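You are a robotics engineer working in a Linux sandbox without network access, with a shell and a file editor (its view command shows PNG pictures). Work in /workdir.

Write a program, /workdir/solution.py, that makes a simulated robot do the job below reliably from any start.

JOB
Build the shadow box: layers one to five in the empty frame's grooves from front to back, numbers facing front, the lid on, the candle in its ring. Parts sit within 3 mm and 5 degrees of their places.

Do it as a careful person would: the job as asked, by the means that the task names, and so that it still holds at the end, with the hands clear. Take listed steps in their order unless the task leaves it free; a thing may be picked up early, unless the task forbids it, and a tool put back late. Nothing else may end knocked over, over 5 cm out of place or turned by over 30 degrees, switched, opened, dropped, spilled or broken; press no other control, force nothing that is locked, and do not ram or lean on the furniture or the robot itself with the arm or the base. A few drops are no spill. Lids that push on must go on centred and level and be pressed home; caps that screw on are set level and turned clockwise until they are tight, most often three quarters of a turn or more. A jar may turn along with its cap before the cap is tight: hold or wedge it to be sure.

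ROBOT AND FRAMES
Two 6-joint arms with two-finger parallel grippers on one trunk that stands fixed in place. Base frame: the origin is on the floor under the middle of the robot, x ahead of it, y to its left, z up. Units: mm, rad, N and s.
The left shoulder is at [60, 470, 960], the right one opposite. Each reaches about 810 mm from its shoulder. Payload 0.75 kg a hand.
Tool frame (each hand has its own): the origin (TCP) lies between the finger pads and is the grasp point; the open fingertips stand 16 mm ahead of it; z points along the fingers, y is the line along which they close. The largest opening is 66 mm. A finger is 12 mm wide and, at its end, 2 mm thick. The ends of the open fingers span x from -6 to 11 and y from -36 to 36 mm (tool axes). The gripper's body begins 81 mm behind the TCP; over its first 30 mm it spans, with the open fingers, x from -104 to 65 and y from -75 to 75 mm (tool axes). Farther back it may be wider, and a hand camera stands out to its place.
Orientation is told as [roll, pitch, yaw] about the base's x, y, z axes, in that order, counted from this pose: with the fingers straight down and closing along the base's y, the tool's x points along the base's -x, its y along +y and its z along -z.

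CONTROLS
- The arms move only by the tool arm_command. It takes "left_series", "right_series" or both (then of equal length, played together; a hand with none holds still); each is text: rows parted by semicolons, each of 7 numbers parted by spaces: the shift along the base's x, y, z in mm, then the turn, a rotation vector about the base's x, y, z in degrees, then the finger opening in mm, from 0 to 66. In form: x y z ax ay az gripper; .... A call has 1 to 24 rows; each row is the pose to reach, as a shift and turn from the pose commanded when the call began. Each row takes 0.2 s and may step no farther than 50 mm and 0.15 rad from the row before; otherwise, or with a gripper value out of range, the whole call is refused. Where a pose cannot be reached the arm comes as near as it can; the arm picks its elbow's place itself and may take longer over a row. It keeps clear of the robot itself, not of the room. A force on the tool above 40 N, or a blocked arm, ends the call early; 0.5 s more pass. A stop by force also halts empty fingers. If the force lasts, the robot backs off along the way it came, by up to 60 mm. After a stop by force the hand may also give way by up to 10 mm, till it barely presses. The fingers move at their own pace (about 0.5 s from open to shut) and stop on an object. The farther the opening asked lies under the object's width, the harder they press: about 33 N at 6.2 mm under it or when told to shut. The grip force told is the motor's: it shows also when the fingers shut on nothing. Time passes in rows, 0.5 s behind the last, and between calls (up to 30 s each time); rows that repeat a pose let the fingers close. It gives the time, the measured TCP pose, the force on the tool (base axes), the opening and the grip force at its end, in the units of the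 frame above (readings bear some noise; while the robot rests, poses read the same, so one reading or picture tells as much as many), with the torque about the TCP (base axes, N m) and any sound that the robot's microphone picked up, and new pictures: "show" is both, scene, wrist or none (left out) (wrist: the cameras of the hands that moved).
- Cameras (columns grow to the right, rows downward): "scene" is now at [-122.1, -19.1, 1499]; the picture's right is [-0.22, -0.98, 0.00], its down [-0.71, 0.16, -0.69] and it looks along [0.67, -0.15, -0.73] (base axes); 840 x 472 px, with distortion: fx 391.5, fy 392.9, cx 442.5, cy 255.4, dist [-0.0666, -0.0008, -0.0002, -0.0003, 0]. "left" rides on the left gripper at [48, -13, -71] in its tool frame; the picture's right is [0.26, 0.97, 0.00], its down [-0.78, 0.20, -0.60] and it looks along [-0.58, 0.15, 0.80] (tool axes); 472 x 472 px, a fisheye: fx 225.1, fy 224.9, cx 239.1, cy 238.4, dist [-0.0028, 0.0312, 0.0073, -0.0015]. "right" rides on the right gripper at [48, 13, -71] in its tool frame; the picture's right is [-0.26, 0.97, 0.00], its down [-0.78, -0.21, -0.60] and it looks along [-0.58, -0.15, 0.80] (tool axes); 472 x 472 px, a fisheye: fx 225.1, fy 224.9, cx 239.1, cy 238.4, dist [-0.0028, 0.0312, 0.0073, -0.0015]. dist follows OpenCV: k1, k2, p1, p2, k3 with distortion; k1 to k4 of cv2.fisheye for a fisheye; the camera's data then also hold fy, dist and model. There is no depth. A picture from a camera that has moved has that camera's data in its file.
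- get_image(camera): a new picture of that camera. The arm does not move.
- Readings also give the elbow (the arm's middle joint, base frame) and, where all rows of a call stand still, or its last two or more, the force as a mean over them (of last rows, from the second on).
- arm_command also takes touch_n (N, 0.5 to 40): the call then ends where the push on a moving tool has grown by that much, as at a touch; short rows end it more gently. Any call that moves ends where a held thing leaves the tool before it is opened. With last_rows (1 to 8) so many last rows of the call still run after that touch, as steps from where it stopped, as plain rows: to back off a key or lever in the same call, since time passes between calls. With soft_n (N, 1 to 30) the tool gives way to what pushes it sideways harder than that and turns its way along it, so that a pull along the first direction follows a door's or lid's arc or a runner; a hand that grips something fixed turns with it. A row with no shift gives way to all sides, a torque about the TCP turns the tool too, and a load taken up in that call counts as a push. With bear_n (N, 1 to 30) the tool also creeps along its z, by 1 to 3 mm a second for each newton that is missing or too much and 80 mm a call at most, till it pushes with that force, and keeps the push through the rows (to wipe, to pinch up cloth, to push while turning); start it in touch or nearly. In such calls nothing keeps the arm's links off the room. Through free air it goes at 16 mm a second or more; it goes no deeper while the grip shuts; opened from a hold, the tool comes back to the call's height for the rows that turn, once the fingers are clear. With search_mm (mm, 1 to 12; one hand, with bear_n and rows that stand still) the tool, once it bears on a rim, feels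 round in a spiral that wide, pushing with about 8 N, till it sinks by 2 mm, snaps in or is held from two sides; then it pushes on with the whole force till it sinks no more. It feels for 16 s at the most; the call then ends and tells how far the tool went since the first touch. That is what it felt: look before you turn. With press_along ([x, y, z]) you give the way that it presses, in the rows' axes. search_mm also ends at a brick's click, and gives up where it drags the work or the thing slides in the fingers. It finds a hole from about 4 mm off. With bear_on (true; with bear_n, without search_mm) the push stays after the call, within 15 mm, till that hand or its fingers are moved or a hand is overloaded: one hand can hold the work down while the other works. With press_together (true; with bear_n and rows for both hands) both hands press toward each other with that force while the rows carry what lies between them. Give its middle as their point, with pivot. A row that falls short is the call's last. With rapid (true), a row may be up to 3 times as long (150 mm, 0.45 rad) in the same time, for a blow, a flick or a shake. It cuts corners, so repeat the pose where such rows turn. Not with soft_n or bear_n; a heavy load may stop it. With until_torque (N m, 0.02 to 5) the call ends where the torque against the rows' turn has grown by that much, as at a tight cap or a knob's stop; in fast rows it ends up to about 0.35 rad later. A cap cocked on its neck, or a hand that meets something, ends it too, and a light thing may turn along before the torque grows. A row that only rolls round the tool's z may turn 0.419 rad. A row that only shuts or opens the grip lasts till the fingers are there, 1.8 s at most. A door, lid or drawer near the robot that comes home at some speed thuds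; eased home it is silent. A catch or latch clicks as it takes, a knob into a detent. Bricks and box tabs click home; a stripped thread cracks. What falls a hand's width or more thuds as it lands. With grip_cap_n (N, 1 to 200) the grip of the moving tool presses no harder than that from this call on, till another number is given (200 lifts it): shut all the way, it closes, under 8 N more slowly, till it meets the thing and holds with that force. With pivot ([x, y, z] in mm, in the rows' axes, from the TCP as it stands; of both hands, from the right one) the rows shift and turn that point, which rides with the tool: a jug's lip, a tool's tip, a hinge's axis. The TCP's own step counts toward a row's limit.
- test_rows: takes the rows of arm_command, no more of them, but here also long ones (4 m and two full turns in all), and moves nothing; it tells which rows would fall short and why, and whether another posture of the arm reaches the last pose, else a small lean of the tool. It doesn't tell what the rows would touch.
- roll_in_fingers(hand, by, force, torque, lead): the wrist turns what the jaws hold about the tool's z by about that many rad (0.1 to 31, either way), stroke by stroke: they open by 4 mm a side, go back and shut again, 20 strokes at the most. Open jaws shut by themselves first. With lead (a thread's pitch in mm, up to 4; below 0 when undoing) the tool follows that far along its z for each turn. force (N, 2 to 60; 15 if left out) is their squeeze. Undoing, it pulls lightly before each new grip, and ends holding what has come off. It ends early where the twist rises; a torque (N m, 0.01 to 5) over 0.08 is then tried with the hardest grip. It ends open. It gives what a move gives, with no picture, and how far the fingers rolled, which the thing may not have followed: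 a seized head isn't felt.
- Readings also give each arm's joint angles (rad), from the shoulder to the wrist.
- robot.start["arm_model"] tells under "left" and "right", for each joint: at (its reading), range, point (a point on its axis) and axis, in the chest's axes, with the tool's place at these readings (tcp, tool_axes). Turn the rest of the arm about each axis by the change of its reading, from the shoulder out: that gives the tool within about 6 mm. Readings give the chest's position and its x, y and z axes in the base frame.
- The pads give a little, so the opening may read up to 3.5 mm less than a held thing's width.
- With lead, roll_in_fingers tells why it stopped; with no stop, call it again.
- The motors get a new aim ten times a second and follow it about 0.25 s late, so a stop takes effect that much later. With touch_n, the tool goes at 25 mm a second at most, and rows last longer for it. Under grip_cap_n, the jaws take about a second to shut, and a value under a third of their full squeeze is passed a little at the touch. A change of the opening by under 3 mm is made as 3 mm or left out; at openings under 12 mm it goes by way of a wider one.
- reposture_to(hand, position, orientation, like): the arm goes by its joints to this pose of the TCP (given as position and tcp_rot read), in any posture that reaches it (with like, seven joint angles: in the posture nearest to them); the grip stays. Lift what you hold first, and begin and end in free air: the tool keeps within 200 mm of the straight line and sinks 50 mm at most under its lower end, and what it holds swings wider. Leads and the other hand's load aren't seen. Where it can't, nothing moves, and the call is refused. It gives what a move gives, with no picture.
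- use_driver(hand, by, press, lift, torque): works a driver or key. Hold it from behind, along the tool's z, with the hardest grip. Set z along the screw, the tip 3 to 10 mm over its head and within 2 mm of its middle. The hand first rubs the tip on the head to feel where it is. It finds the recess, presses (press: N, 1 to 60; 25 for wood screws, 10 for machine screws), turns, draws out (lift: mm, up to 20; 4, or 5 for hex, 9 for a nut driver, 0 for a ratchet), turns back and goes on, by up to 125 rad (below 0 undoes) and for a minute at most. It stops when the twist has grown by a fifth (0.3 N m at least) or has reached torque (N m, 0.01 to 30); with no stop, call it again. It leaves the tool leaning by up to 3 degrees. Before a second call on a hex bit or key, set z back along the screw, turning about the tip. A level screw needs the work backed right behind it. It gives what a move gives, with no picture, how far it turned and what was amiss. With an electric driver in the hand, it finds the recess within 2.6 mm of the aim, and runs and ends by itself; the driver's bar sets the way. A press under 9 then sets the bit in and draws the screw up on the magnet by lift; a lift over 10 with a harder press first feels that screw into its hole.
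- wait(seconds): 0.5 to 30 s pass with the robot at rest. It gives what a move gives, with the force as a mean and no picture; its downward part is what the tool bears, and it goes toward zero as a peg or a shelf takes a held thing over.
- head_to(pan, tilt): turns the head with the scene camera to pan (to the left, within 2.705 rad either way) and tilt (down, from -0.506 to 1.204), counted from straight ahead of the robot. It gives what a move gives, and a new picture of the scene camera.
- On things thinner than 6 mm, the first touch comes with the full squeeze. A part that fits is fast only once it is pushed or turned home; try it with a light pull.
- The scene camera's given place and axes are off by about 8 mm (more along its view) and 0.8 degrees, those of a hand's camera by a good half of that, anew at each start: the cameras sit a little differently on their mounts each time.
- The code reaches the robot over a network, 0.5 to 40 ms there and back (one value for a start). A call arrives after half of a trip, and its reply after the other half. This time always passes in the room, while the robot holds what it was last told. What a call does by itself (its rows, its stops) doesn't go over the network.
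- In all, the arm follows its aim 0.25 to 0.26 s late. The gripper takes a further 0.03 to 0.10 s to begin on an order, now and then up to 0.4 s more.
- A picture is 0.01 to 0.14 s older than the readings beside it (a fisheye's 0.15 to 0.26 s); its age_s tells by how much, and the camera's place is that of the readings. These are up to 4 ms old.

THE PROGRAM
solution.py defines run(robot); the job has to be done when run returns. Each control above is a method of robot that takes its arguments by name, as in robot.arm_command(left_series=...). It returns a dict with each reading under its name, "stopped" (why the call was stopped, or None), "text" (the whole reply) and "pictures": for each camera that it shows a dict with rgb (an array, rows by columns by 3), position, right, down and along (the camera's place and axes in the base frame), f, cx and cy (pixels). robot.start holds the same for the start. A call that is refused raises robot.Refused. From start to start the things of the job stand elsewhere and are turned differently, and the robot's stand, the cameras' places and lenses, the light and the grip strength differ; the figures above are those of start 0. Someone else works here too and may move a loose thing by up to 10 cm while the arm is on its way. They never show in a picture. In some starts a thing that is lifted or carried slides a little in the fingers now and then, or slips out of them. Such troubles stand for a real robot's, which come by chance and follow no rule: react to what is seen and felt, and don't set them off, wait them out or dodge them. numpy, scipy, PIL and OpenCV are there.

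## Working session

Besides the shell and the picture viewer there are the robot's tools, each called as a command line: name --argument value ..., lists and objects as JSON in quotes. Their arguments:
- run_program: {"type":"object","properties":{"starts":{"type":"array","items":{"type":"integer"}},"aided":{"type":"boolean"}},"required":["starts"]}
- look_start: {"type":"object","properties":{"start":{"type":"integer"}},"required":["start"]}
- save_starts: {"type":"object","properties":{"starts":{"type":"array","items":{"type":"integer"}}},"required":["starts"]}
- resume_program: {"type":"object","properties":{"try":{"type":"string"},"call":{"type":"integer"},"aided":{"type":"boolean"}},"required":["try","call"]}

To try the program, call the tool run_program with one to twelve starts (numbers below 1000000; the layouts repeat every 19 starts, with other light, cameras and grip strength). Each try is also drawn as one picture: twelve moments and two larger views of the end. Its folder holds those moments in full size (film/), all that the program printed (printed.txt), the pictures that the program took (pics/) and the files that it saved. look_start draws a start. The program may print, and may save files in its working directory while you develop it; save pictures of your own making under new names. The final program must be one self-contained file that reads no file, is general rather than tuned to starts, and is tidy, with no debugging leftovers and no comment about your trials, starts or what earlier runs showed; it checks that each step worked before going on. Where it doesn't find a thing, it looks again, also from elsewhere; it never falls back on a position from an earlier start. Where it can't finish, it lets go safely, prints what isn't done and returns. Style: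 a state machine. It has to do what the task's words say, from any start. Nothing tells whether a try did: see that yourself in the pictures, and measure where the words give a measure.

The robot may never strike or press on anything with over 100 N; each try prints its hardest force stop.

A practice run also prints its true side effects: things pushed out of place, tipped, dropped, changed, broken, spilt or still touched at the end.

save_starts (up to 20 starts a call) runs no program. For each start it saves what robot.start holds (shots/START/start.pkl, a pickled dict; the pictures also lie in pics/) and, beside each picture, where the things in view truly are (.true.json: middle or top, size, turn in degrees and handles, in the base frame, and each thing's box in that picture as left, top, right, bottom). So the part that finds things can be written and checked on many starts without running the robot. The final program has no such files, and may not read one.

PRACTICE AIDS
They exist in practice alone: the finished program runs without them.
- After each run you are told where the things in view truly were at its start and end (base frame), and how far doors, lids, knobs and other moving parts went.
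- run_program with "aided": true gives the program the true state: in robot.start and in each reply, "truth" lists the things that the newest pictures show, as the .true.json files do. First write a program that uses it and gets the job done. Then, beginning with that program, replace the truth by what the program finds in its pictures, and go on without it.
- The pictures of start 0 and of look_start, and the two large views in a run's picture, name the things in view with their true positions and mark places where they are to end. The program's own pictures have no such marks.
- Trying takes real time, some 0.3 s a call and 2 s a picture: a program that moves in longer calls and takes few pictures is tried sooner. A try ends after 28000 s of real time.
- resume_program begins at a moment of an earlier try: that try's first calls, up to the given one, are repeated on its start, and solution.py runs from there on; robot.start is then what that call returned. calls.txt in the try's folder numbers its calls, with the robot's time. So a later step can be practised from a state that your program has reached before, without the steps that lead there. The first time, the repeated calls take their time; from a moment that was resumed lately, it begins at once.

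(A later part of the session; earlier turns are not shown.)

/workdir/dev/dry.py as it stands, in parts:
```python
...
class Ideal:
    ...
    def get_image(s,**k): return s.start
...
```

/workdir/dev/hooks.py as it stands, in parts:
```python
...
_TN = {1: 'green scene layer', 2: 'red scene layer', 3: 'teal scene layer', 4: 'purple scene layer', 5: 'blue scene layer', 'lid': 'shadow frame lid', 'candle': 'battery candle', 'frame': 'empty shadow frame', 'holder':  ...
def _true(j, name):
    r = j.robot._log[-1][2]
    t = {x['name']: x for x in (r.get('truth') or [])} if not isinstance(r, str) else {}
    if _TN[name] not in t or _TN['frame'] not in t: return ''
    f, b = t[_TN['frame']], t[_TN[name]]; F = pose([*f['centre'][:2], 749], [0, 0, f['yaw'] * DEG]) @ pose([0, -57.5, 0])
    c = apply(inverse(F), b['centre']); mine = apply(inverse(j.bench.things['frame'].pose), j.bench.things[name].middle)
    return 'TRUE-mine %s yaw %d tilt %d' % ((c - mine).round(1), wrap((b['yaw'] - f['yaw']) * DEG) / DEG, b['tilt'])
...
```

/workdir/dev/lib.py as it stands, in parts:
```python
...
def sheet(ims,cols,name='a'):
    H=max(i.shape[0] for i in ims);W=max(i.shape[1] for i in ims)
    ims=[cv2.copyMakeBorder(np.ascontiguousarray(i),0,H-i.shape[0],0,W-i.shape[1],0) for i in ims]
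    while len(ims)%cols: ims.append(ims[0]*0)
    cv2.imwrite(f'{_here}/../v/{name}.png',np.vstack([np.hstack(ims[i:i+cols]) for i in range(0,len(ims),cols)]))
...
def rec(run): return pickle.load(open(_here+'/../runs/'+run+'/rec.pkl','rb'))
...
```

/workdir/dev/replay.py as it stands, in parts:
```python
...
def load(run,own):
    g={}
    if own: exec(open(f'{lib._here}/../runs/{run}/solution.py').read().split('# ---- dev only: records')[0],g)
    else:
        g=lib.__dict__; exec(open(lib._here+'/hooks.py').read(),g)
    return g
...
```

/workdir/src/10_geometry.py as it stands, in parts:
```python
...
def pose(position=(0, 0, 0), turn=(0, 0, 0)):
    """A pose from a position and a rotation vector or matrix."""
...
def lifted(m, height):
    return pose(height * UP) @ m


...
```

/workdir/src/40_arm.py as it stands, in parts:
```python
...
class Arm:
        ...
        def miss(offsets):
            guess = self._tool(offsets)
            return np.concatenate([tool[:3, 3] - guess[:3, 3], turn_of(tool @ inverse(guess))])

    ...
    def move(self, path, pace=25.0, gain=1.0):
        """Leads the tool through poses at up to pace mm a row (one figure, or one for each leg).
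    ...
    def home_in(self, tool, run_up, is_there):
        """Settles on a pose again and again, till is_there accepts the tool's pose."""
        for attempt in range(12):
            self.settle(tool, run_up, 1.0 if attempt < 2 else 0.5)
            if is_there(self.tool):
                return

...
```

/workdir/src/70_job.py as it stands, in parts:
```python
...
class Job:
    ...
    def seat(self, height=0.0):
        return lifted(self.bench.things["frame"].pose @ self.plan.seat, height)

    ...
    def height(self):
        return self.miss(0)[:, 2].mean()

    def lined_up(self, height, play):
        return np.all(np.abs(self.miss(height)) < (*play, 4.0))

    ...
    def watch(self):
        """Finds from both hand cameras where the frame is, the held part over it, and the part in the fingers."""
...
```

```bash
cd /workdir && for r in 10 4 8; do echo == $r; awk '/choose lid/{f=1} /survey candle/{f=0} f' runs/014_start$r/printed.txt | cut -c1-170; grep -c Trouble runs/014_start$r/printed.txt; grep inserted runs/014_start$r/printed.txt; done
```

```text
== 10
[237 85s] choose lid
   plan right tilt -0 release 0
[237 85s] reach lid
   reg mat 1.00 sample 0.65 frame 0.73 1 0.73 2 0.19 3 0.60 4 0.72 lid 0.99 candle 0.94 cam [-0.1 -0.1  0.6 -0.7 -2.2 -1.9]
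   [240] tool-grip [-6.7 -3.8 76.2] [-0.9 -0.   0.5]
[240 87s] grasp lid
      settle right [3.1 1.4 2. ] Fz 1.1
      settle right [-0.9 -0.3 -0.6] Fz 1.1
   reg mat 0.97 sample 0.89 frame 0.61 1 0.71 4 0.51 lid 0.93 cam [-0.   0.  -0.2 -0.   0.   1.2]
   [243] tool-grip [-0.3  0.2 24.5] [-0.2  0.2 -0.1]
      settle right [ 0.5 -0.2 -0.9] Fz 1.5
   reg mat 0.99 frame 0.65 1 0.68 4 0.42 lid 0.90 cam [-0.   0.   0.1 -0.4 -0.2 -0.1]
   [245] tool-grip [ 0.8 -0.6 -0.9] [ 0.1 -0.2 -0.1]
   grip right 0.0 -> 18.9
[246 90s] lift lid
[247 90s] carry lid
   reg mat 1.00 frame 0.75 1 0.51 2 0.27 3 0.27 4 0.52 candle 0.76 holder 1.00 cam [-0.4  0.5  0.2 -1.3 -0.5 -1. ]
   [257] watch q [76 86  0 88] n [584 195   0 214] feet [-1.6 -1.3 53.1] rot [-2.1 -3.6 -0.1] hold [-0.7  0.1 -1.3] [ 0.2 -0.7  0.1]
        TRUE-mine [-0.2 -0.1 -0.6] yaw -180 tilt 4
[257 101s] align lid
      settle right [1.6 1.7 3.8] Fz 1.0
      settle right [-1.2  0.7 -1.4] Fz 0.3
   [261] watch q [66 77  0 88] n [418 188   0 207] feet [-0.4 -1.6 28.4] rot [-0.5 -0.1  0.3] hold [-0.7  0.1 -1.3] [ 0.2 -0.7  0.1]
        TRUE-mine [-0.1 -0.1  0.2] yaw -180 tilt 0
      settle right [ 0.7 -0.1  1. ] Fz 1.1
      settle right [0.2 0.6 0.6] Fz 1.0
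      settle right [-0.6 -0.1 -0.3] Fz 0.6
      settle right [-0.8 -1.2 -0.2] Fz 0.9
      settle right [1.  0.1 0.8] Fz 1.0
      settle right [-0.1  0.8 -0.2] Fz 2.0
      settle right [-0.2 -0.2 -0.3] Fz 0.1
   [270] watch q [87 90 94 74] n [276 157  39 206] feet [ 0.1 -0.4 11.6] rot [-0.2  0.2  0.4] hold [-0.7  0.1 -1.2] [ 0.3 -0.7  0.1]
        TRUE-mine [-0.6 -0.2 -0.1] yaw -180 tilt 0
      settle right [0.6 0.5 0.7] Fz 0.9
      settle right [ 0.1 -0.9  0.3] Fz 1.4
      settle right [-1.6 -0.9 -1.7] Fz 0.7
      settle right [ 0.  -0.2  0.9] Fz 1.1
   [276] watch q [72 66 90 80] n [329 211  39 173] feet [ 0.5  0.1 12.9] rot [ 0.2 -0.   0.3] hold [-0.7  0.1 -1.3] [ 0.3 -0.7  0.1]
        TRUE-mine [-0.9 -0.5 -0.4] yaw -180 tilt 0
[276 106s] insert lid
   inserted to 0.0 [-0.5  1.5  0. ] Fz 9.6 release
[278 106s] release lid
   grip right 29.0 -> 29.1
[280 106s] check lid
   reg mat 1.00 frame 0.88 lid 0.85 candle 0.76 holder 0.99 cam [-0.  -0.4  0.1  1.7  0.2  0.6]
   grip right 66.0 -> 66.0
7
   inserted to 11.0 [ 0.9  0.9 11. ] Fz 3.1 release
   inserted to 20.9 [ 0.2  0.7 20.9] Fz 2.8 release
   inserted to 13.7 [ 0.7  0.  13.7] Fz 1.8 release
   inserted to 13.8 [-0.2 -0.2 13.8] Fz 1.1 release
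   inserted to 4.2 [-1.  -0.4  4.2] Fz 2.0 release
   inserted to 0.0 [-0.5  1.5  0. ] Fz 9.6 release
== 4
[248 79s] choose lid
   plan right tilt -20 release 0
[248 80s] reach lid
   reg mat 1.00 sample 0.71 frame 0.69 lid 0.92 candle 0.96 cam [0.2 0.1 0.4 2.7 1.4 0.2]
   [251] tool-grip [ -5.2 -10.4  71.8] [-1.2 -1.9  1.2]
[251 82s] grasp lid
      settle right [1.6 7.6 4.6] Fz 2.3
      settle right [-1.3 -1.6 -0.1] Fz 2.6
   reg mat 1.00 sample 0.79 frame 0.72 lid 0.84 candle 1.00 cam [-0.1  0.1  0.  -0.4 -0.9  0.5]
   [254] tool-grip [-1.  -1.  25.2] [-0.1 -0.2 -0.1]
      settle right [1.4 0.3 0.2] Fz 2.3
   reg mat 1.00 sample 0.93 frame 0.59 lid 0.88 candle 1.00 cam [-0.1 -0.1 -0.2  0.2 -0.3  0.2]
   [256] tool-grip [ 1.3  0.3 -0. ] [-0.  -0.1  0.4]
   grip right 0.0 -> 19.1
[257 84s] lift lid
[258 84s] carry lid
   reg mat 0.94 frame 0.89 candle 0.72 holder 0.98 cam [-1.1  0.5 -0.1  1.  -2.  -4.9]
   [266] watch q [88 87  0 93] n [471 172   0 166] feet [ 4.4 -5.9 53.1] rot [-1.9 -1.6  0.8] hold [-2.7  0.   2.9] [ 0.5  1.1 -1.2]
        TRUE-mine [-0.3 -0.4 -1.6] yaw -179 tilt 2
[266 89s] align lid
      settle right [-0.4  2.6  5.9] Fz 1.3
      settle right [ 0.4 -0.  -0.3] Fz 0.6
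   [270] watch q [81 79  0 94] n [439 178   0 167] feet [-0.8  3.2 30. ] rot [0.5 0.2 0.3] hold [-2.7  0.   3. ] [ 0.6  1.1 -1.2]
        TRUE-mine [-0.2 -3.6 -1.5] yaw -180 tilt 1
      settle right [ 1.  -1.  -1.6] Fz 0.5
      settle right [ 0.  -0.1  1.7] Fz 0.6
   [274] watch q [81 76  0 95] n [391 152   0 161] feet [ 0.4 -2.4 13. ] rot [-0.5 -0.4 -0. ] hold [-2.8 -0.1  3.3] [ 0.6  1.5 -1.3]
        TRUE-mine [ 0.5 -0.7 -0.5] yaw -180 tilt 0
      settle right [-1.5  0.4  0.6] Fz 1.0
      settle right [1.2 1.  0.6] Fz 2.1
      settle right [ 0.4 -1.6 -1.4] Fz 1.7
      settle right [-0.3 -0.2 -1.2] Fz 1.4
      settle right [0.6 0.7 1.9] Fz 1.0
      settle right [-0.4 -0.2  0.1] Fz 0.6
      settle right [1.1 0.7 1.5] Fz 1.9
      settle right [-0.9 -0.1  0.9] Fz 1.5
      settle right [-0.4 -0.2 -0.6] Fz 0.4
   [285] watch q [95 84  0 94] n [325 143   0 164] feet [-0.1 -0.9  5.9] rot [-0.5 -0.2  0.5] hold [-4.6 -0.   8.1] [ 0.7  2.1 -1.8]
        TRUE-mine [ 0.2 -0.1 -0.4] yaw -180 tilt 0
      settle right [1.2 0.2 0.8] Fz 0.9
      settle right [-1.7 -0.4 -1.1] Fz 0.8
      settle right [-0.1  0.5 -0.2] Fz 0.8
   [290] watch q [79 61  0 98] n [395 189   0 160] feet [ 0.7 -1.  11.5] rot [-0.5 -0.2 -0.2] hold [-4.6 -0.   8.2] [ 0.9  2.5 -1.8]
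        TRUE-mine [-0.6 -0.1 -0. ] yaw -180 tilt 0
      settle right [-0.3 -1.1 -1.6] Fz 1.4
      settle right [-0.1 -0.2 -1.4] Fz 0.8
   [294] watch q [95 82  0 97] n [327 145   0 160] feet [-0.1  0.1 10.4] rot [0.  0.1 0.2] hold [-4.7 -0.1  8.2] [ 0.8  2.6 -1.8]
        TRUE-mine [-0.7  0.2  0.1] yaw -180 tilt 0
[294 96s] insert lid
   inserted to 0.1 [ 1.2 -1.4  0.1] Fz 10.0 release
[296 96s] release lid
   grip right 29.0 -> 28.7
[298 96s] check lid
   reg mat 0.98 frame 0.91 lid 0.78 candle 0.67 holder 0.99 cam [-0.1 -0.2  0.3  1.9 -1.5  0.4]
   grip right 66.0 -> 65.7
7
   inserted to 9.9 [-0.4 -0.7  9.9] Fz 3.1 release
   inserted to 2.4 [-0.4 -1.6  2.4] Fz 11.5 release
   inserted to 3.1 [-0.8 -0.2  3.1] Fz 4.7 release
   inserted to 3.5 [ 0.6 -0.1  3.5] Fz 3.4 release
   inserted to 4.2 [ 0.8 -0.   4.2] Fz 3.9 release
   inserted to 0.1 [ 1.2 -1.4  0.1] Fz 10.0 release
== 8
[233 90s] choose lid
   plan left tilt 20 release 0
[233 91s] reach lid
   reg mat 0.65 sample 0.70 lid 0.99 candle 0.97 cam [ 0.2  0.1 -0.   0.8  0.  -0.4]
   [236] tool-grip [-1.6  6.3 66.6] [ 0.2  1.  -1. ]
[236 92s] grasp lid
      settle left [ 1.7 -1.6  5.2] Fz 1.4
      settle left [-0.2  0.3 -0.6] Fz 2.3
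   reg mat 0.74 sample 0.39 lid 0.95 candle 0.87 cam [ 0.1  0.1 -0.1 -0.3  0.7  1.2]
   [239] tool-grip [ 0.3 -0.4 25.1] [ 0.2  0.4 -0.2]
      settle left [-0.6 -1.2  0.9] Fz 1.3
   reg mat 0.76 sample 0.35 lid 0.90 candle 0.90 cam [ 0.1 -0.1 -0.3  0.2  0.3  0.3]
   [241] tool-grip [-0.  -1.   0.9] [ 0.1 -0.2  0.1]
   grip left 0.0 -> 18.6
[242 93s] lift lid
[243 93s] carry lid
   reg mat 0.98 frame 0.65 1 0.40 2 0.36 3 0.08 4 0.25 5 0.46 candle 1.00 holder 0.98 cam [-0.3 -0.4 -0.1  0.6 -1.5 -0.2]
   [250] watch q [66 80 81 69] n [808 279  19 186] feet [10.6  4.1 78.9] rot [ 2.2 -4.3 -0.1] hold [1.1 0.1 0.1] [-0.2 -1.6 -0.4]
        TRUE-mine [-0.9 -0.7 -0.3] yaw 0 tilt 5
[250 99s] align lid
      settle left [1.6 1.5 0.2] Fz 1.7
   [253] watch q [69 79  0 71] n [492 239   0 216] feet [-1.7  0.7 30.1] rot [-0.6 -0.3  0.4] hold [ 1.2 -0.  -0.6] [-0.1 -2.1 -0.2]
        TRUE-mine [-0.6 -0.5  0.4] yaw 0 tilt 1
      settle left [-1.1 -0.2  0.5] Fz 1.4
      settle left [ 0.8 -0.1 -0.3] Fz 1.6
      settle left [ 1.  -0.   0.2] Fz 0.8
      settle left [ 0.1  0.1 -0.5] Fz 1.3
   [259] watch q [73 86  0 81] n [272 177   0 216] feet [-0.1  0.5 11.9] rot [-0.1  0.1  0.2] hold [ 1.2  0.3 -0.5] [-0.2 -2.1 -0.3]
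        TRUE-mine [-0.4 -0.1 -0.4] yaw 0 tilt 1
[259 102s] insert lid
   inserted to 0.2 [1.2 0.5 0.2] Fz 11.4 release
[261 102s] release lid
   grip left 29.0 -> 28.9
[263 102s] check lid
   reg mat 0.96 frame 0.82 1 0.78 lid 0.89 candle 1.00 holder 0.97 cam [ 0.2  0.  -0.1 -0.9  0.9 -0. ]
   grip left 66.0 -> 65.7
7
   inserted to 5.1 [ 0.1 -0.6  5.1] Fz 2.6 release
   inserted to 2.5 [-0.3  0.1  2.5] Fz 4.4 release
   inserted to 2.5 [-0.1 -0.6  2.5] Fz 2.1 release
   inserted to 5.5 [ 0.3 -0.5  5.5] Fz 1.6 release
   inserted to 11.2 [-0.1 -0.1 11.2] Fz 2.6 release
   inserted to 0.2 [1.2 0.5 0.2] Fz 11.4 release
```

```bash
cd /workdir && OMP_NUM_THREADS=1 python dev/replay.py 014_start2 226 278 2>&1 | tail -5; cat dev/lib.py
```

```text
      settle left [-0.   0.6  0.1] Fz 0.2
      settle left [ 0.3 -0.4 -0.3] Fz 1.1
      settle left [-0.2  0.1  0.2] Fz 1.4
   [278] watch q [76 52 94 77] n [417 227   8 222] feet [-4.8 15.7 16.1] rot [ 1.3 -0.1  0.6] hold [ 1.  -0.1 -0.9] [ 0.2  1.4 -0.3]
        TRUE-mine [  4.5 -18.8  -5.6] yaw 179 tilt 1
import glob,pickle,os,json
_here=os.path.dirname(os.path.abspath(__file__))
for _f in sorted(glob.glob(_here+'/../src/*.py')): exec(compile(open(_f).read(),_f,'exec'))
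from scipy.optimize import least_squares
R0=np.diag([-1.,1,-1])
def readpose(r,h): return pose(r[h+'_position'],Rotation.from_euler('xyz',r[h+'_tcp_rot']).as_matrix()@R0)
def pics(run,cam):
    out=[];last={}
    for tag,r in pickle.load(open(_here+'/../runs/'+run+'/log.pkl','rb')):
        last={**last,**r}
        if cam in (r.get('pictures') or {}): out.append((tag,r['pictures'][cam],last))
    return out
def start(s): return pickle.load(open(f'{_here}/../shots/{s}/start.pkl','rb'))
def truth(s):
    th={}
    for c in ['scene','left','right']:
        for t in json.load(open(f'{_here}/../shots/{s}/pics/000_{c}.true.json'))['things']: th[t['name']]=t
    return th
def overlay(view,scene,bodies,s=3,gamma=.8,im=None,reach=1.5):
    if im is None: im=cv2.resize((255*(np.clip(view.rgb,0,255)/255)**gamma).astype(np.uint8)[...,::-1],None,fx=s,fy=s,interpolation=cv2.INTER_CUBIC)
    o=Outline(view,scene,bodies)
    if len(o.points)==0: return im
    off,w=o.measure(reach)
    for a,ww,e in zip(o.pixels,w,off):
        cv2.circle(im,tuple(np.round(((a+.5)*s-.5)*16).astype(int)),int(5*s),(255,255,255) if ww<.1 else (0,255,0) if abs(e)<.5 else (0,0,255),-1,cv2.LINE_AA,4)
    return im
def ortho(view,M,o,ux,uy,w,h,s,gamma=1):
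    a,b=np.meshgrid((np.arange(int(w*s))+.5)/s,(np.arange(int(h*s))+.5)/s)
    P=np.array(o,float)+a[...,None]*np.array(ux,float)+b[...,None]*np.array(uy,float)
    return (255*(np.clip(view.sample(view.project(apply(M,P))),0,255)/255)**gamma).astype(np.uint8)[...,::-1].copy()
def rule(im,s,x0,y0,st=10):
    h,w=im.shape[:2]
    for x in np.arange(np.ceil(x0/st)*st,x0+w/s,st):
        u=int((x-x0)*s); cv2.line(im,(u,0),(u,8),(0,255,255)); cv2.line(im,(u,h-8),(u,h),(0,255,255)); cv2.putText(im,'%d'%x,(u+2,20),0,.4,(0,255,255))
    for y in np.arange(np.floor(y0/st)*st,y0-h/s,-st):
        v=int((y0-y)*s); cv2.line(im,(0,v),(8,v),(0,255,255));cv2.line(im,(w-8,v),(w,v),(0,255,255)); cv2.putText(im,'%d'%y,(10,v+4),0,.4,(0,255,255))
    return im
def sheet(ims,cols,name='a'):
    H=max(i.shape[0] for i in ims);W=max(i.shape[1] for i in ims)
    ims=[cv2.copyMakeBorder(np.ascontiguousarray(i),0,H-i.shape[0],0,W-i.shape[1],0) for i in ims]
    while len(ims)%cols: ims.append(ims[0]*0)
    cv2.imwrite(f'{_here}/../v/{name}.png',np.vstack([np.hstack(ims[i:i+cols]) for i in range(0,len(ims),cols)]))
def bundle(views,mk,par,free,groups=None,iters=(3,2,1.5,1.5),spread=(.05,.05,.05,8,8,8),pw=.1):
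    """mk(par,i)->(scene,bodies). Each sample is tied to its edge by a linear model in the parameters (matched by nearest edge)."""
    par=dict(par); groups=groups or list(range(len(views))); G=max(groups)+1; nf=len(free); spread=np.array(spread)
    tot=np.zeros((G,6))
    def E(bs): return np.concatenate([apply(b.pose,b.shape.edges[:,:2]) for b in bs])
    for R in iters:
        A=np.zeros((nf+6*G,nf+6*G)); rows=[]
        for i,v in enumerate(views):
            sc,bs=mk(par,i); o=Outline(v,sc,bs)
            if len(o.points)<5: continue
            off,w=o.measure(v,R); E0=E(bs); V0=E0.reshape(-1,3); J=np.zeros((len(off),nf+6*G))
            from scipy.spatial import cKDTree
            for k,n in enumerate(free):
                q=dict(par); q[n]+=.01; E1=E(mk(q,i)[1]); E1=np.concatenate([E1,E1[:,::-1]])
                d,j=cKDTree(E1.reshape(-1,6)).query(E0.reshape(-1,6)); E1=np.where((d<.1)[:,None,None],E1[j],E0)
                P=E1[o.edge,0]+(E1[o.edge,1]-E1[o.edge,0])*o.share[:,None]
                J[:,k]=((v.project(P)-o.pixels)*o.normals).sum(1)/.01
            keep=v.pose.copy()
            for k in range(6):
                x=np.zeros(6); x[k]=1e-3*spread[k]; v.pose=keep@pose(x[3:],x[:3]); J[:,nf+6*groups[i]+k]=((v.project(o.points)-o.pixels)*o.normals).sum(1)/1e-3
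            v.pose=keep; rows.append((J,off,w))
        J,off,w=[np.concatenate(a) for a in zip(*rows)]; x=np.zeros(nf+6*G); pr=np.r_[[pw]*nf,np.ones(6*G)]; x0=np.r_[np.zeros(nf),(tot/spread).ravel()]
        for s in R*np.array([1,.6,.4,.3,.25,.25]):
            m=off-J@x; t=w/(1+(m/s)**2)**1.5/.36
            x=np.linalg.solve(J.T@(J*t[:,None])+np.diag(pr),J.T@(t*off)-pr*x0)
        for k,n in enumerate(free): par[n]+=float(np.clip(x[k],-2,2))
        tw=x[nf:].reshape(G,6)*spread; tot+=tw
        for i,v in enumerate(views): v.pose=v.pose@pose(tw[groups[i],3:],tw[groups[i],:3])
        print(R,len(off),np.mean((abs(m)<.8)*np.minimum(2*w,1)).round(2),np.median(abs(m[w>.3])).round(3),{k:round(par[k],2) for k in free},flush=True)
    return par,tot
def rec(run): return pickle.load(open(_here+'/../runs/'+run+'/rec.pkl','rb'))
def recpics(run,cam): return [r['pictures'][cam] for n,k,r in rec(run) if not isinstance(r,str) and cam in (r.get('pictures') or {})]
def bgr(v): return np.clip(v.rgb,0,255).astype(np.uint8)[...,::-1].copy()
np.set_printoptions(suppress=True,precision=2,linewidth=160)
```

View /workdir/v/a.png

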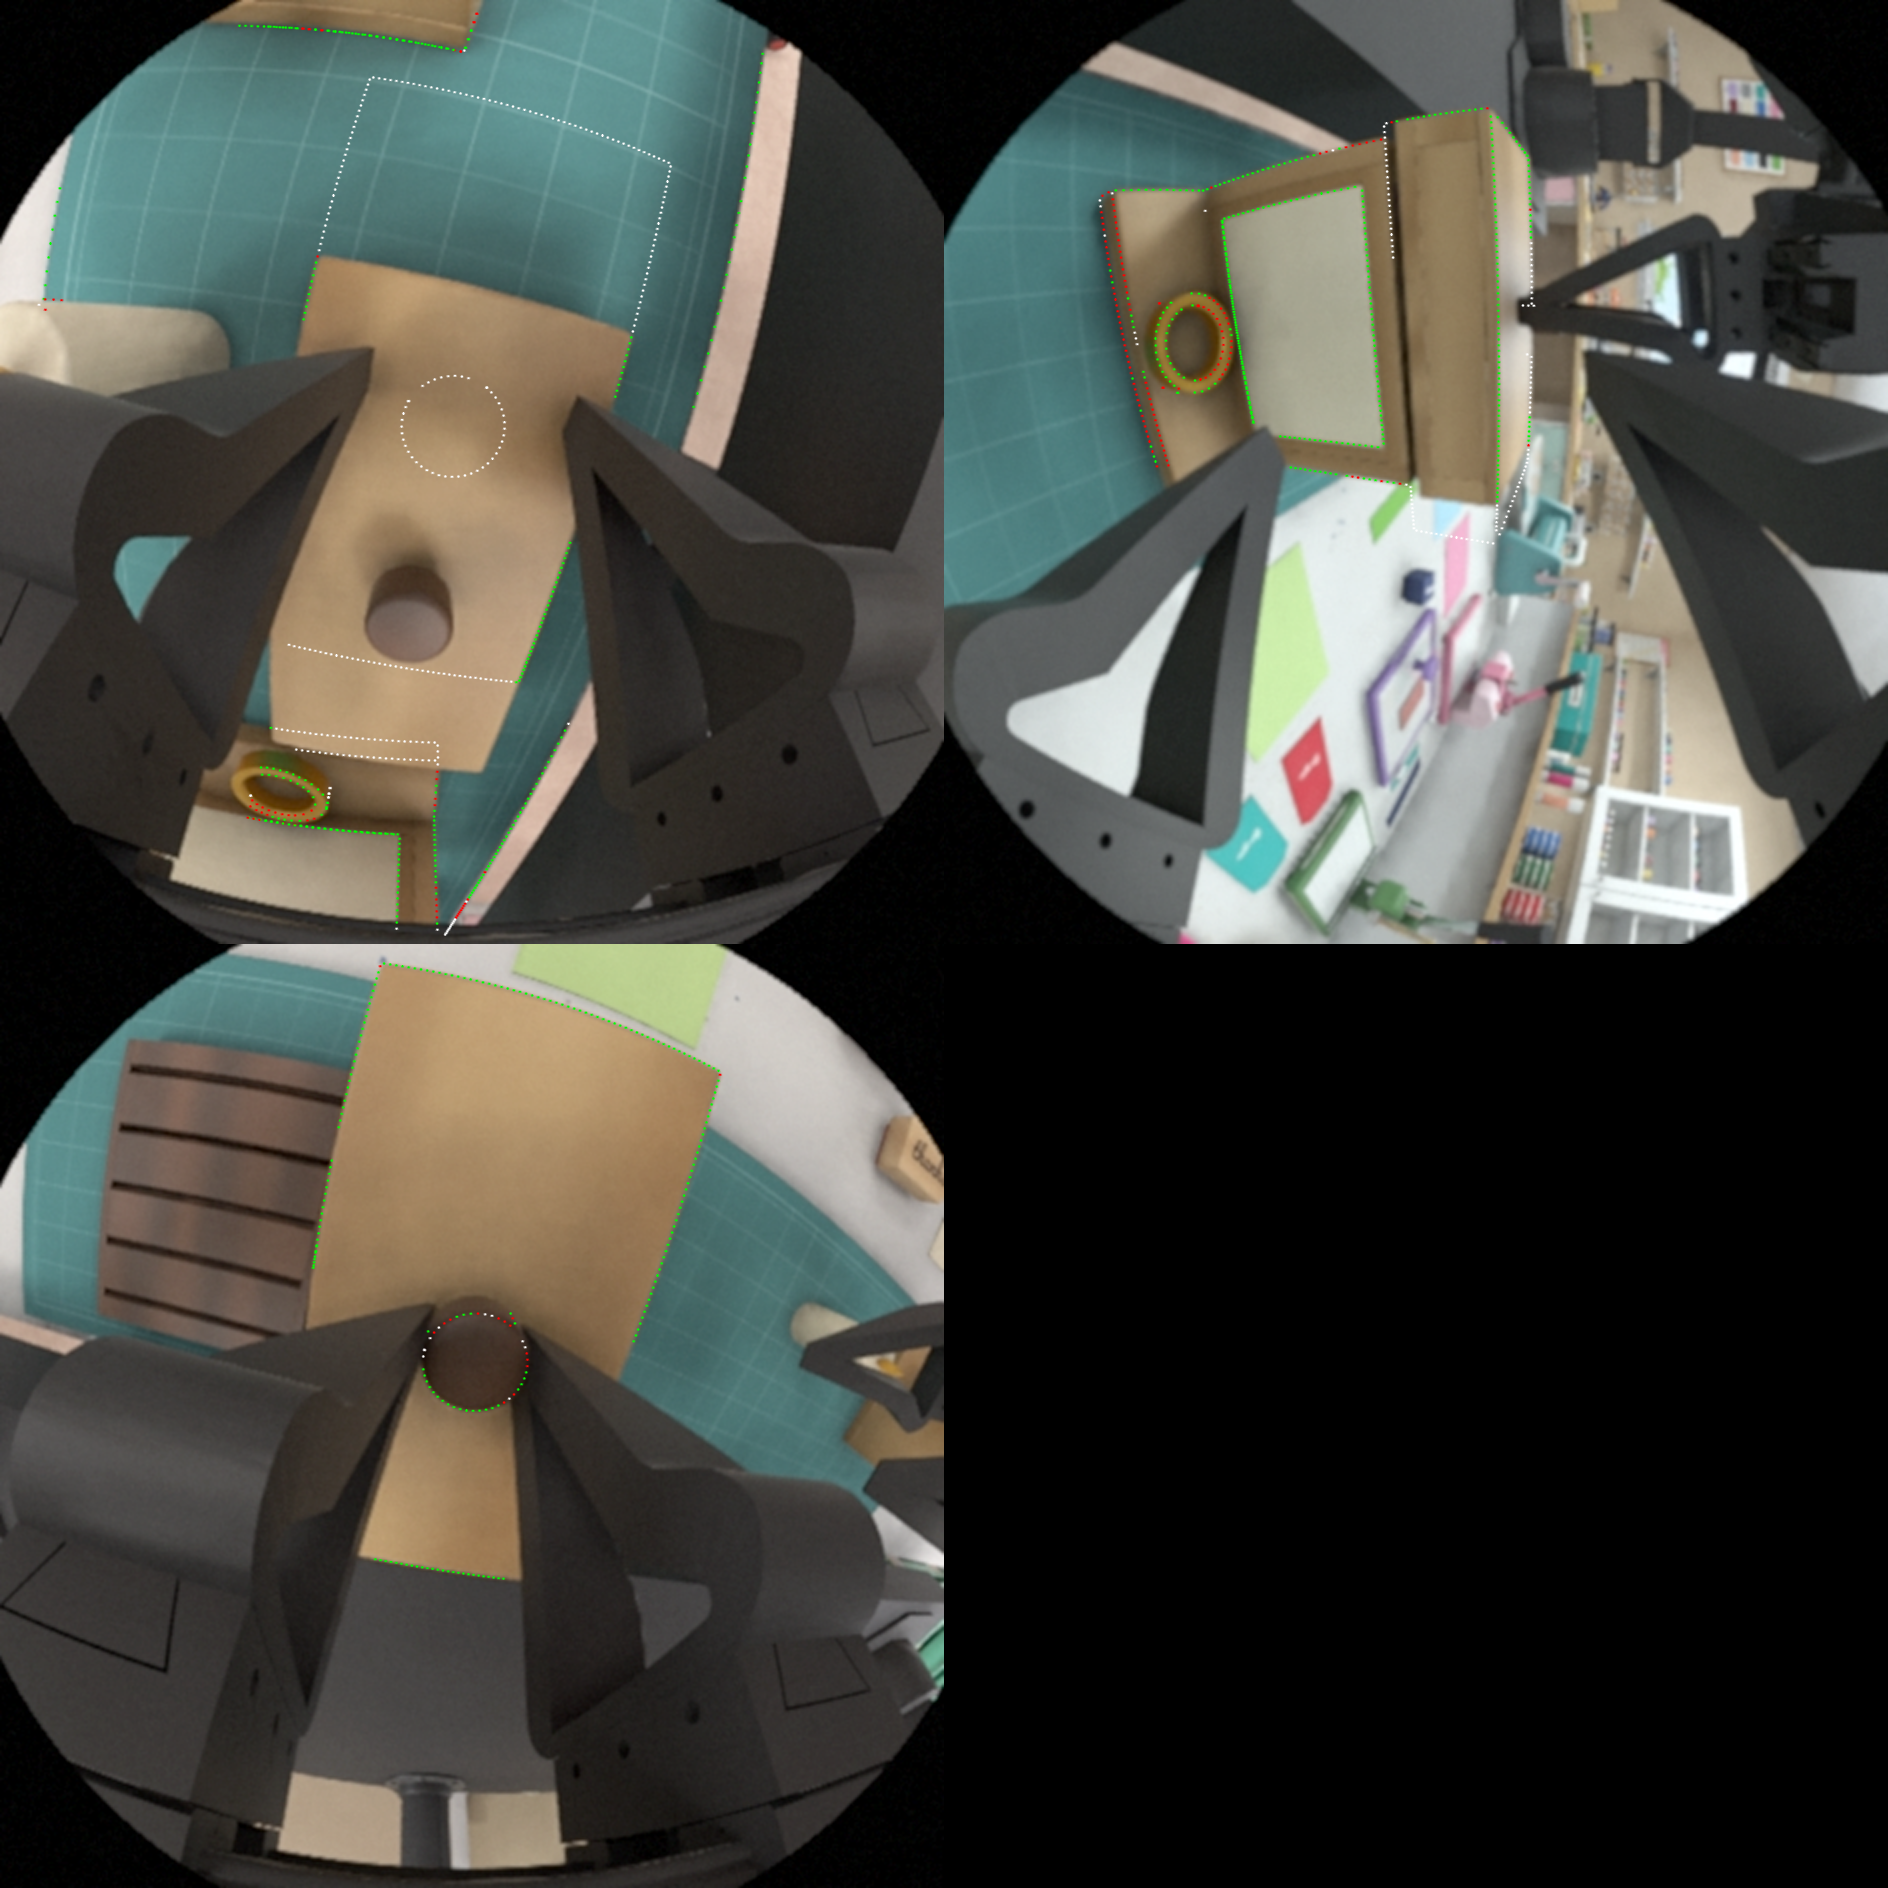

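```bash
cd /workdir && cat build.sh dev/ex4.py; ls runs/014_start2; cat > dev/ex5.py <<'EOF'
RESUME=('014_start8',259)
def experiment(j):
    arm, part = j.worker, j.part
    F = j.bench.things['frame']
    for off in ((0,2),(0,3),(0,-2),(0,-3),(2,0),(3,0),(0,4),(-3,0)):
        base = j.plan.seat
        j.plan.seat = pose([*off,0]) @ base
        arm.home_in(j.seat(12) @ inverse(j.hold), 30, lambda _: j.lined_up(12,(.7,.7)))
        j.robot.get_image(camera='scene')
        print('OFF', off, 'before', j.miss(12).mean(0), _true(j,'lid'))
        for k in range(3):
            arm.move([lifted(arm.tool,-7)],4)
            print('    h %.1f'%j.height(), j.miss(0).mean(0), 'Fz', arm.push)
            if arm.push>7: break
        r=j.robot.get_image(camera='scene')
        t={x['name']:x for x in r['truth']}
        print('    lid', t.get(_TN['lid'],{}).get('centre'), t.get(_TN['lid'],{}).get('tilt'), 'frame', t.get(_TN['frame'],{}).get('centre'), _true(j,'lid'))
        j.plan.seat = base
        arm.move([lifted(arm.tool,30)],8)
        try: j.watch()
        except Trouble as e: print(e)
EOF
./build.sh dev dev/ex5.py
```

```text
#!/bin/bash
cd /workdir
if [ "$1" = dev ]; then cat src/*.py dev/hooks.py $2 dev/rec.py > solution.py; else cat src/*.py > solution.py; fi
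python -m py_compile solution.py && rm -rf __pycache__


def run(robot):
    arms = {h: Arm(robot, h) for h in HANDS}
    for h, a in arms.items():
        print(a.follow(sweep(h, a.tool, pose([270, 500 * SIDE[h], 1040], TOOL_DOWN))[4::4]), a.tool[:3, 3])
    robot.head_to(pan=0, tilt=0.95)
    for a in arms.values(): a.look()
calls.txt
film
film.png
pics
printed.txt
rec.pkl
snaps.pkl
solution.py
```

resume_program --try "014_start8" --call 259 --aided true

```text
start 8: the program ran to its end; ended at 800 s after 76 calls; force stops 0; side effects: sb lid is still touched; picture: runs/015_start8/film.png
truly, at the start (base frame, mm): empty shadow frame middle [293.0, 65.0, 802.0], turned -89.0 degrees; green scene layer middle [302.0, 250.0, 813.0], turned -89.0 degrees; red scene layer middle [362.0, 251.0, 813.0], turned -89.0 degrees; teal scene layer middle [241.0, 250.0, 813.0], turned -89.0 degrees; purple scene layer middle [331.0, 251.0, 813.0], turned -89.0 degrees; blue scene layer middle [266.0, 250.0, 813.0], turned -89.0 degrees; shadow frame lid middle [262.0, -112.0, 775.0], turned -89.0 degrees; battery candle middle [362.0, -94.0, 793.0], turned -179.0 degrees; teal project mat middle [301.0, 25.0, 744.0], turned -89.0 degrees; card blank middle [520.0, 50.0, 741.0], turned -86.0 degrees; card blank middle [510.0, 410.0, 741.0], turned -91.0 degrees; glued sample scene middle [344.0, -286.0, 825.0], turned -89.0 degrees; rubber stamp middle [490.0, -190.0, 753.0], turned -84.0 degrees; rubber stamp middle [550.0, -120.0, 753.0], turned -90.0 degrees; card scrap middle [480.0, 250.0, 741.0], turned -170.0 degrees; slotted layer holder middle [299.0, 250.0, 760.0], turned -89.0 degrees
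truly, at the end (base frame, mm): empty shadow frame middle [289.0, 65.0, 806.0], turned -93.0 degrees; green scene layer middle [245.0, 69.0, 821.0], turned -92.0 degrees; red scene layer middle [255.0, 68.0, 821.0], turned -92.0 degrees; teal scene layer middle [265.0, 66.0, 821.0], turned -92.0 degrees; shadow frame lid middle [263.0, 70.0, 880.0], turned -93.0 degrees; battery candle middle [362.0, -94.0, 793.0], turned -179.0 degrees; teal project mat middle [301.0, 25.0, 744.0], turned -89.0 degrees; slotted layer holder middle [283.0, 263.0, 760.0], turned -88.0 degrees; card blank middle [520.0, 50.0, 741.0], turned -86.0 degrees; card scrap middle [480.0, 250.0, 741.0], turned -170.0 degrees; glued sample scene middle [344.0, -286.0, 825.0], turned -89.0 degrees; rubber stamp middle [550.0, -120.0, 753.0], turned -90.0 degrees; rubber stamp middle [490.0, -190.0, 753.0], turned -84.0 degrees; gift tag middle [683.0, 50.0, 741.0], turned -94.0 degrees
0, -3) before [-0.1 -0.2  0.6] TRUE-mine [4.6 2.3 1.5] yaw 0 tilt 1
    h 5.5 [ 0.6 -0.   5.5] Fz 3.2
    h 4.8 [2.4 0.5 4.8] Fz 14.6
    lid [265.0, 63.0, 880.0] 2 frame [292.0, 65.0, 802.0] TRUE-mine [ 6.6  2.3 -6.5] yaw 0 tilt 2
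   [297] watch q [74 89  0 85] n [272 172   0 207] feet [-5.3 -5.9 11.3] rot [-0.   1.   0.8] hold [ 1.9  0.5 -1.8] [-0.3 -6.9 -0. ]
        TRUE-mine [-0.2  0.4  1.2] yaw 0 tilt 1
      settle left [ 2.6 -4.2 16.4] Fz 1.3
      settle left [-1.1  0.7  0.3] Fz 1.0
      settle left [ 0.4 -0.   0.1] Fz 0.7
OFF (2, 0) before [0.  0.3 0.1] TRUE-mine [6.8 6.4 1.2] yaw 0 tilt 1
    h 6.2 [1.1 0.3 6.2] Fz 2.8
    h 1.1 [1.3 0.2 1.1] Fz 12.6
    lid [268.0, 63.0, 877.0] 2 frame [293.0, 65.0, 802.0] TRUE-mine [ 6.8  5.4 -8.8] yaw 0 tilt 2
   [307] watch q [73 90  0 80] n [274 174   0 216] feet [-2.8 -2.3 12.4] rot [-1.6  2.5  0.8] hold [ 1.8  0.2 -1.7] [-0.1 -6.2  0.1]
        TRUE-mine [-0.9  0.  -0.9] yaw 0 tilt 2
      settle left [ 2.4 -3.5 17. ] Fz 1.3
      settle left [ 0.1 -0.2  0.2] Fz 1.6
OFF (3, 0) before [ 0.2 -0.1  0.2] TRUE-mine [ 4.   2.1 -0.9] yaw 0 tilt 1
    h 5.6 [-0.7  0.2  5.6] Fz 1.9
    h 0.7 [-0.6 -0.1  0.7] Fz 6.9
    h 0.1 [-0.1  0.5  0.1] Fz 19.4
    lid [267.0, 63.0, 874.0] 0 frame [291.0, 64.0, 802.0] TRUE-mine [  3.    2.1 -12.9] yaw 0 tilt 0
   [317] watch q [55 90  0 83] n [264 186   0 216] feet [-1.  -2.7  5.5] rot [-1.7  0.8 -0.3] hold [ 1.9  0.1 -1.7] [ 0.  -6.4  0. ]
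        TRUE-mine [-0.5  0.3 -1. ] yaw 0 tilt 1
      settle left [ 2.3 -3.4 15.3] Fz 1.8
      settle left [ 0.1  0.4 -0.4] Fz 0.6
OFF (0, 4) before [-0.3  0.1 -0.4] TRUE-mine [-1.7  6.3  6. ] yaw 0 tilt 1
    h 7.7 [1.  0.5 7.7] Fz 7.4
    lid [270.0, 65.0, 882.0] 1 frame [290.0, 63.0, 802.0] TRUE-mine [-0.7  6.3  2. ] yaw 0 tilt 1
   [325] watch q [58 90  0 86] n [348 186   0 215] feet [-7.2  2.2 18. ] rot [-0.9  1.4  1.1] hold [ 2.  -0.1 -1.6] [-0.  -6.6  0.1]
        TRUE-mine [-0.7 -1.4 -0.5] yaw 0 tilt 1
      settle left [ 0.9 -4.3 16.9] Fz 0.7
      settle left [ 0.  0. -0.] Fz 1.7
OFF (-3, 0) before [-0.2  0.  -0. ] TRUE-mine [ 3.4 -3.3 -5.5] yaw 0 tilt 1
    h 5.8 [0.5 0.2 5.8] Fz 2.1
    h 0.8 [2.7 0.7 0.8] Fz 3.7
    h -0.6 [ 3.9  0.8 -0.6] Fz 17.4
    lid [265.0, 64.0, 874.0] 0 frame [290.0, 63.0, 802.0] TRUE-mine [  6.4  -3.2 -18.5] yaw 0 tilt 0
   [335] watch q [64 90  0 88] n [241 205   0 220] feet [-2.1 -3.5  5.9] rot [-1.  -1.5 -0.1] hold [ 2.5  0.  -1.8] [ 0.1 -9.7  0.2]
        TRUE-mine [-0.8  1.3 -0.4] yaw 0 tilt 2
```

```bash
cd /workdir && grep -v settle runs/015_start8/printed.txt | cut -c1-170 | head -30
```

```text
OFF (0, 2) before [ 0.5 -0.1 -0.1] TRUE-mine [-0.4  0.9 -0.4] yaw 0 tilt 1
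    h 5.3 [ 0.2 -1.4  5.3] Fz 1.7
    h 0.1 [ 0.9 -1.2  0.1] Fz 5.6
    h -0.1 [ 2.1 -1.  -0.1] Fz 18.2
    lid [269.0, 64.0, 874.0] 0 frame [293.0, 65.0, 802.0] TRUE-mine [  0.6  -0.1 -12.4] yaw 0 tilt 0
   [268] watch q [74 86  0 83] n [270 183   0 214] feet [-1.9 -2.2  5.1] rot [-1.   0.6 -0.3] hold [ 1.4  0.1 -0.6] [-0.2 -2.9 -0.5]
        TRUE-mine [-0.3  1.3  0.4] yaw 0 tilt 1
OFF (0, 3) before [-0.5  0.5  0.4] TRUE-mine [-1.3  7.3  8.4] yaw 0 tilt 1
    h 6.7 [0.  0.6 6.7] Fz 4.5
    h 4.9 [2.4 2.4 4.9] Fz 9.9
    lid [274.0, 66.0, 881.0] 1 frame [292.0, 65.0, 802.0] TRUE-mine [0.7 8.3 1.4] yaw 0 tilt 1
   [278] watch q [61 65  0 81] n [336 233   0 210] feet [-6.6  1.  12.4] rot [-2.7  0.2  0.4] hold [ 1.6 -0.4 -0.8] [ 0.6 -4.4  0.2]
        TRUE-mine [-0.5  0.3  0.2] yaw 0 tilt 2
OFF (0, -2) before [-0.1  0.2  0.4] TRUE-mine [ 6.5 -4.7  0.2] yaw 0 tilt 1
    h 6.4 [0.7 0.1 6.4] Fz 4.7
    h 3.8 [1.1 0.1 3.8] Fz 12.9
    lid [265.0, 64.0, 879.0] 3 frame [292.0, 65.0, 802.0] TRUE-mine [ 7.5 -4.7 -7.8] yaw 0 tilt 3
   [288] watch q [74 91  0 80] n [269 171   0 216] feet [-4.6 -4.3 12. ] rot [ 1. -0. -0.] hold [ 1.9  0.2 -1.6] [-0.2 -6.1  0.3]
        TRUE-mine [-0.4  0.3  0.5] yaw 0 tilt 2
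OFF (0, -3) before [-0.1 -0.2  0.6] TRUE-mine [4.6 2.3 1.5] yaw 0 tilt 1
    h 5.5 [ 0.6 -0.   5.5] Fz 3.2
    h 4.8 [2.4 0.5 4.8] Fz 14.6
    lid [265.0, 63.0, 880.0] 2 frame [292.0, 65.0, 802.0] TRUE-mine [ 6.6  2.3 -6.5] yaw 0 tilt 2
   [297] watch q [74 89  0 85] n [272 172   0 207] feet [-5.3 -5.9 11.3] rot [-0.   1.   0.8] hold [ 1.9  0.5 -1.8] [-0.3 -6.9 -0. ]
        TRUE-mine [-0.2  0.4  1.2] yaw 0 tilt 1
OFF (2, 0) before [0.  0.3 0.1] TRUE-mine [6.8 6.4 1.2] yaw 0 tilt 1
    h 6.2 [1.1 0.3 6.2] Fz 2.8
    h 1.1 [1.3 0.2 1.1] Fz 12.6
    lid [268.0, 63.0, 877.0] 2 frame [293.0, 65.0, 802.0] TRUE-mine [ 6.8  5.4 -8.8] yaw 0 tilt 2
   [307] watch q [73 90  0 80] n [274 174   0 216] feet [-2.8 -2.3 12.4] rot [-1.6  2.5  0.8] hold [ 1.8  0.2 -1.7] [-0.1 -6.2  0.1]
```

```bash
cd /workdir
cat > dev/t26.py <<'EOF'
from lib import *
ims=[]
for run,calls in (('014_start2',(24,108,190)),('014_start10',(0,0,0))):
    R=rec(run); sn=pickle.load(open(f'{_here}/../runs/{run}/snaps.pkl','rb')) if False else pickle.load(open(f'runs/{run}/snaps.pkl','rb'))
    al=[s for s in sn if s['state']=='align' and s['todo'][0] in (1,3,5)]
    for s in al[:3]:
        k=s['call']-1; h=s['plan']['hand']; p=R[k][2]['pictures'][h]; ims.append(np.asarray(p['rgb'])[...,::-1])
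sheet(ims,3)
EOF
sed -i 's/sn=pickle.load(open(f.{_here}[^;]*if False else /sn=/' dev/t26.py; PYTHONPATH=dev python dev/t26.py
```

```text
Traceback (most recent call last):
  File "/workdir/dev/t26.py", line 1, in <module>
    from lib import *
  File "/workdir/dev/lib.py", line 3, in <module>
    for _f in sorted(glob.glob(_here+'/../src/*.py')): exec(compile(open(_f).read(),_f,'exec'))
                                                       ~~~~^^^^^^^^^^^^^^^^^^^^^^^^^^^^^^^^^^^^
  File "/workdir/dev/../src/10_geometry.py", line 9, in <module>
    import cv2
ModuleNotFoundError: No module named 'cv2'
```

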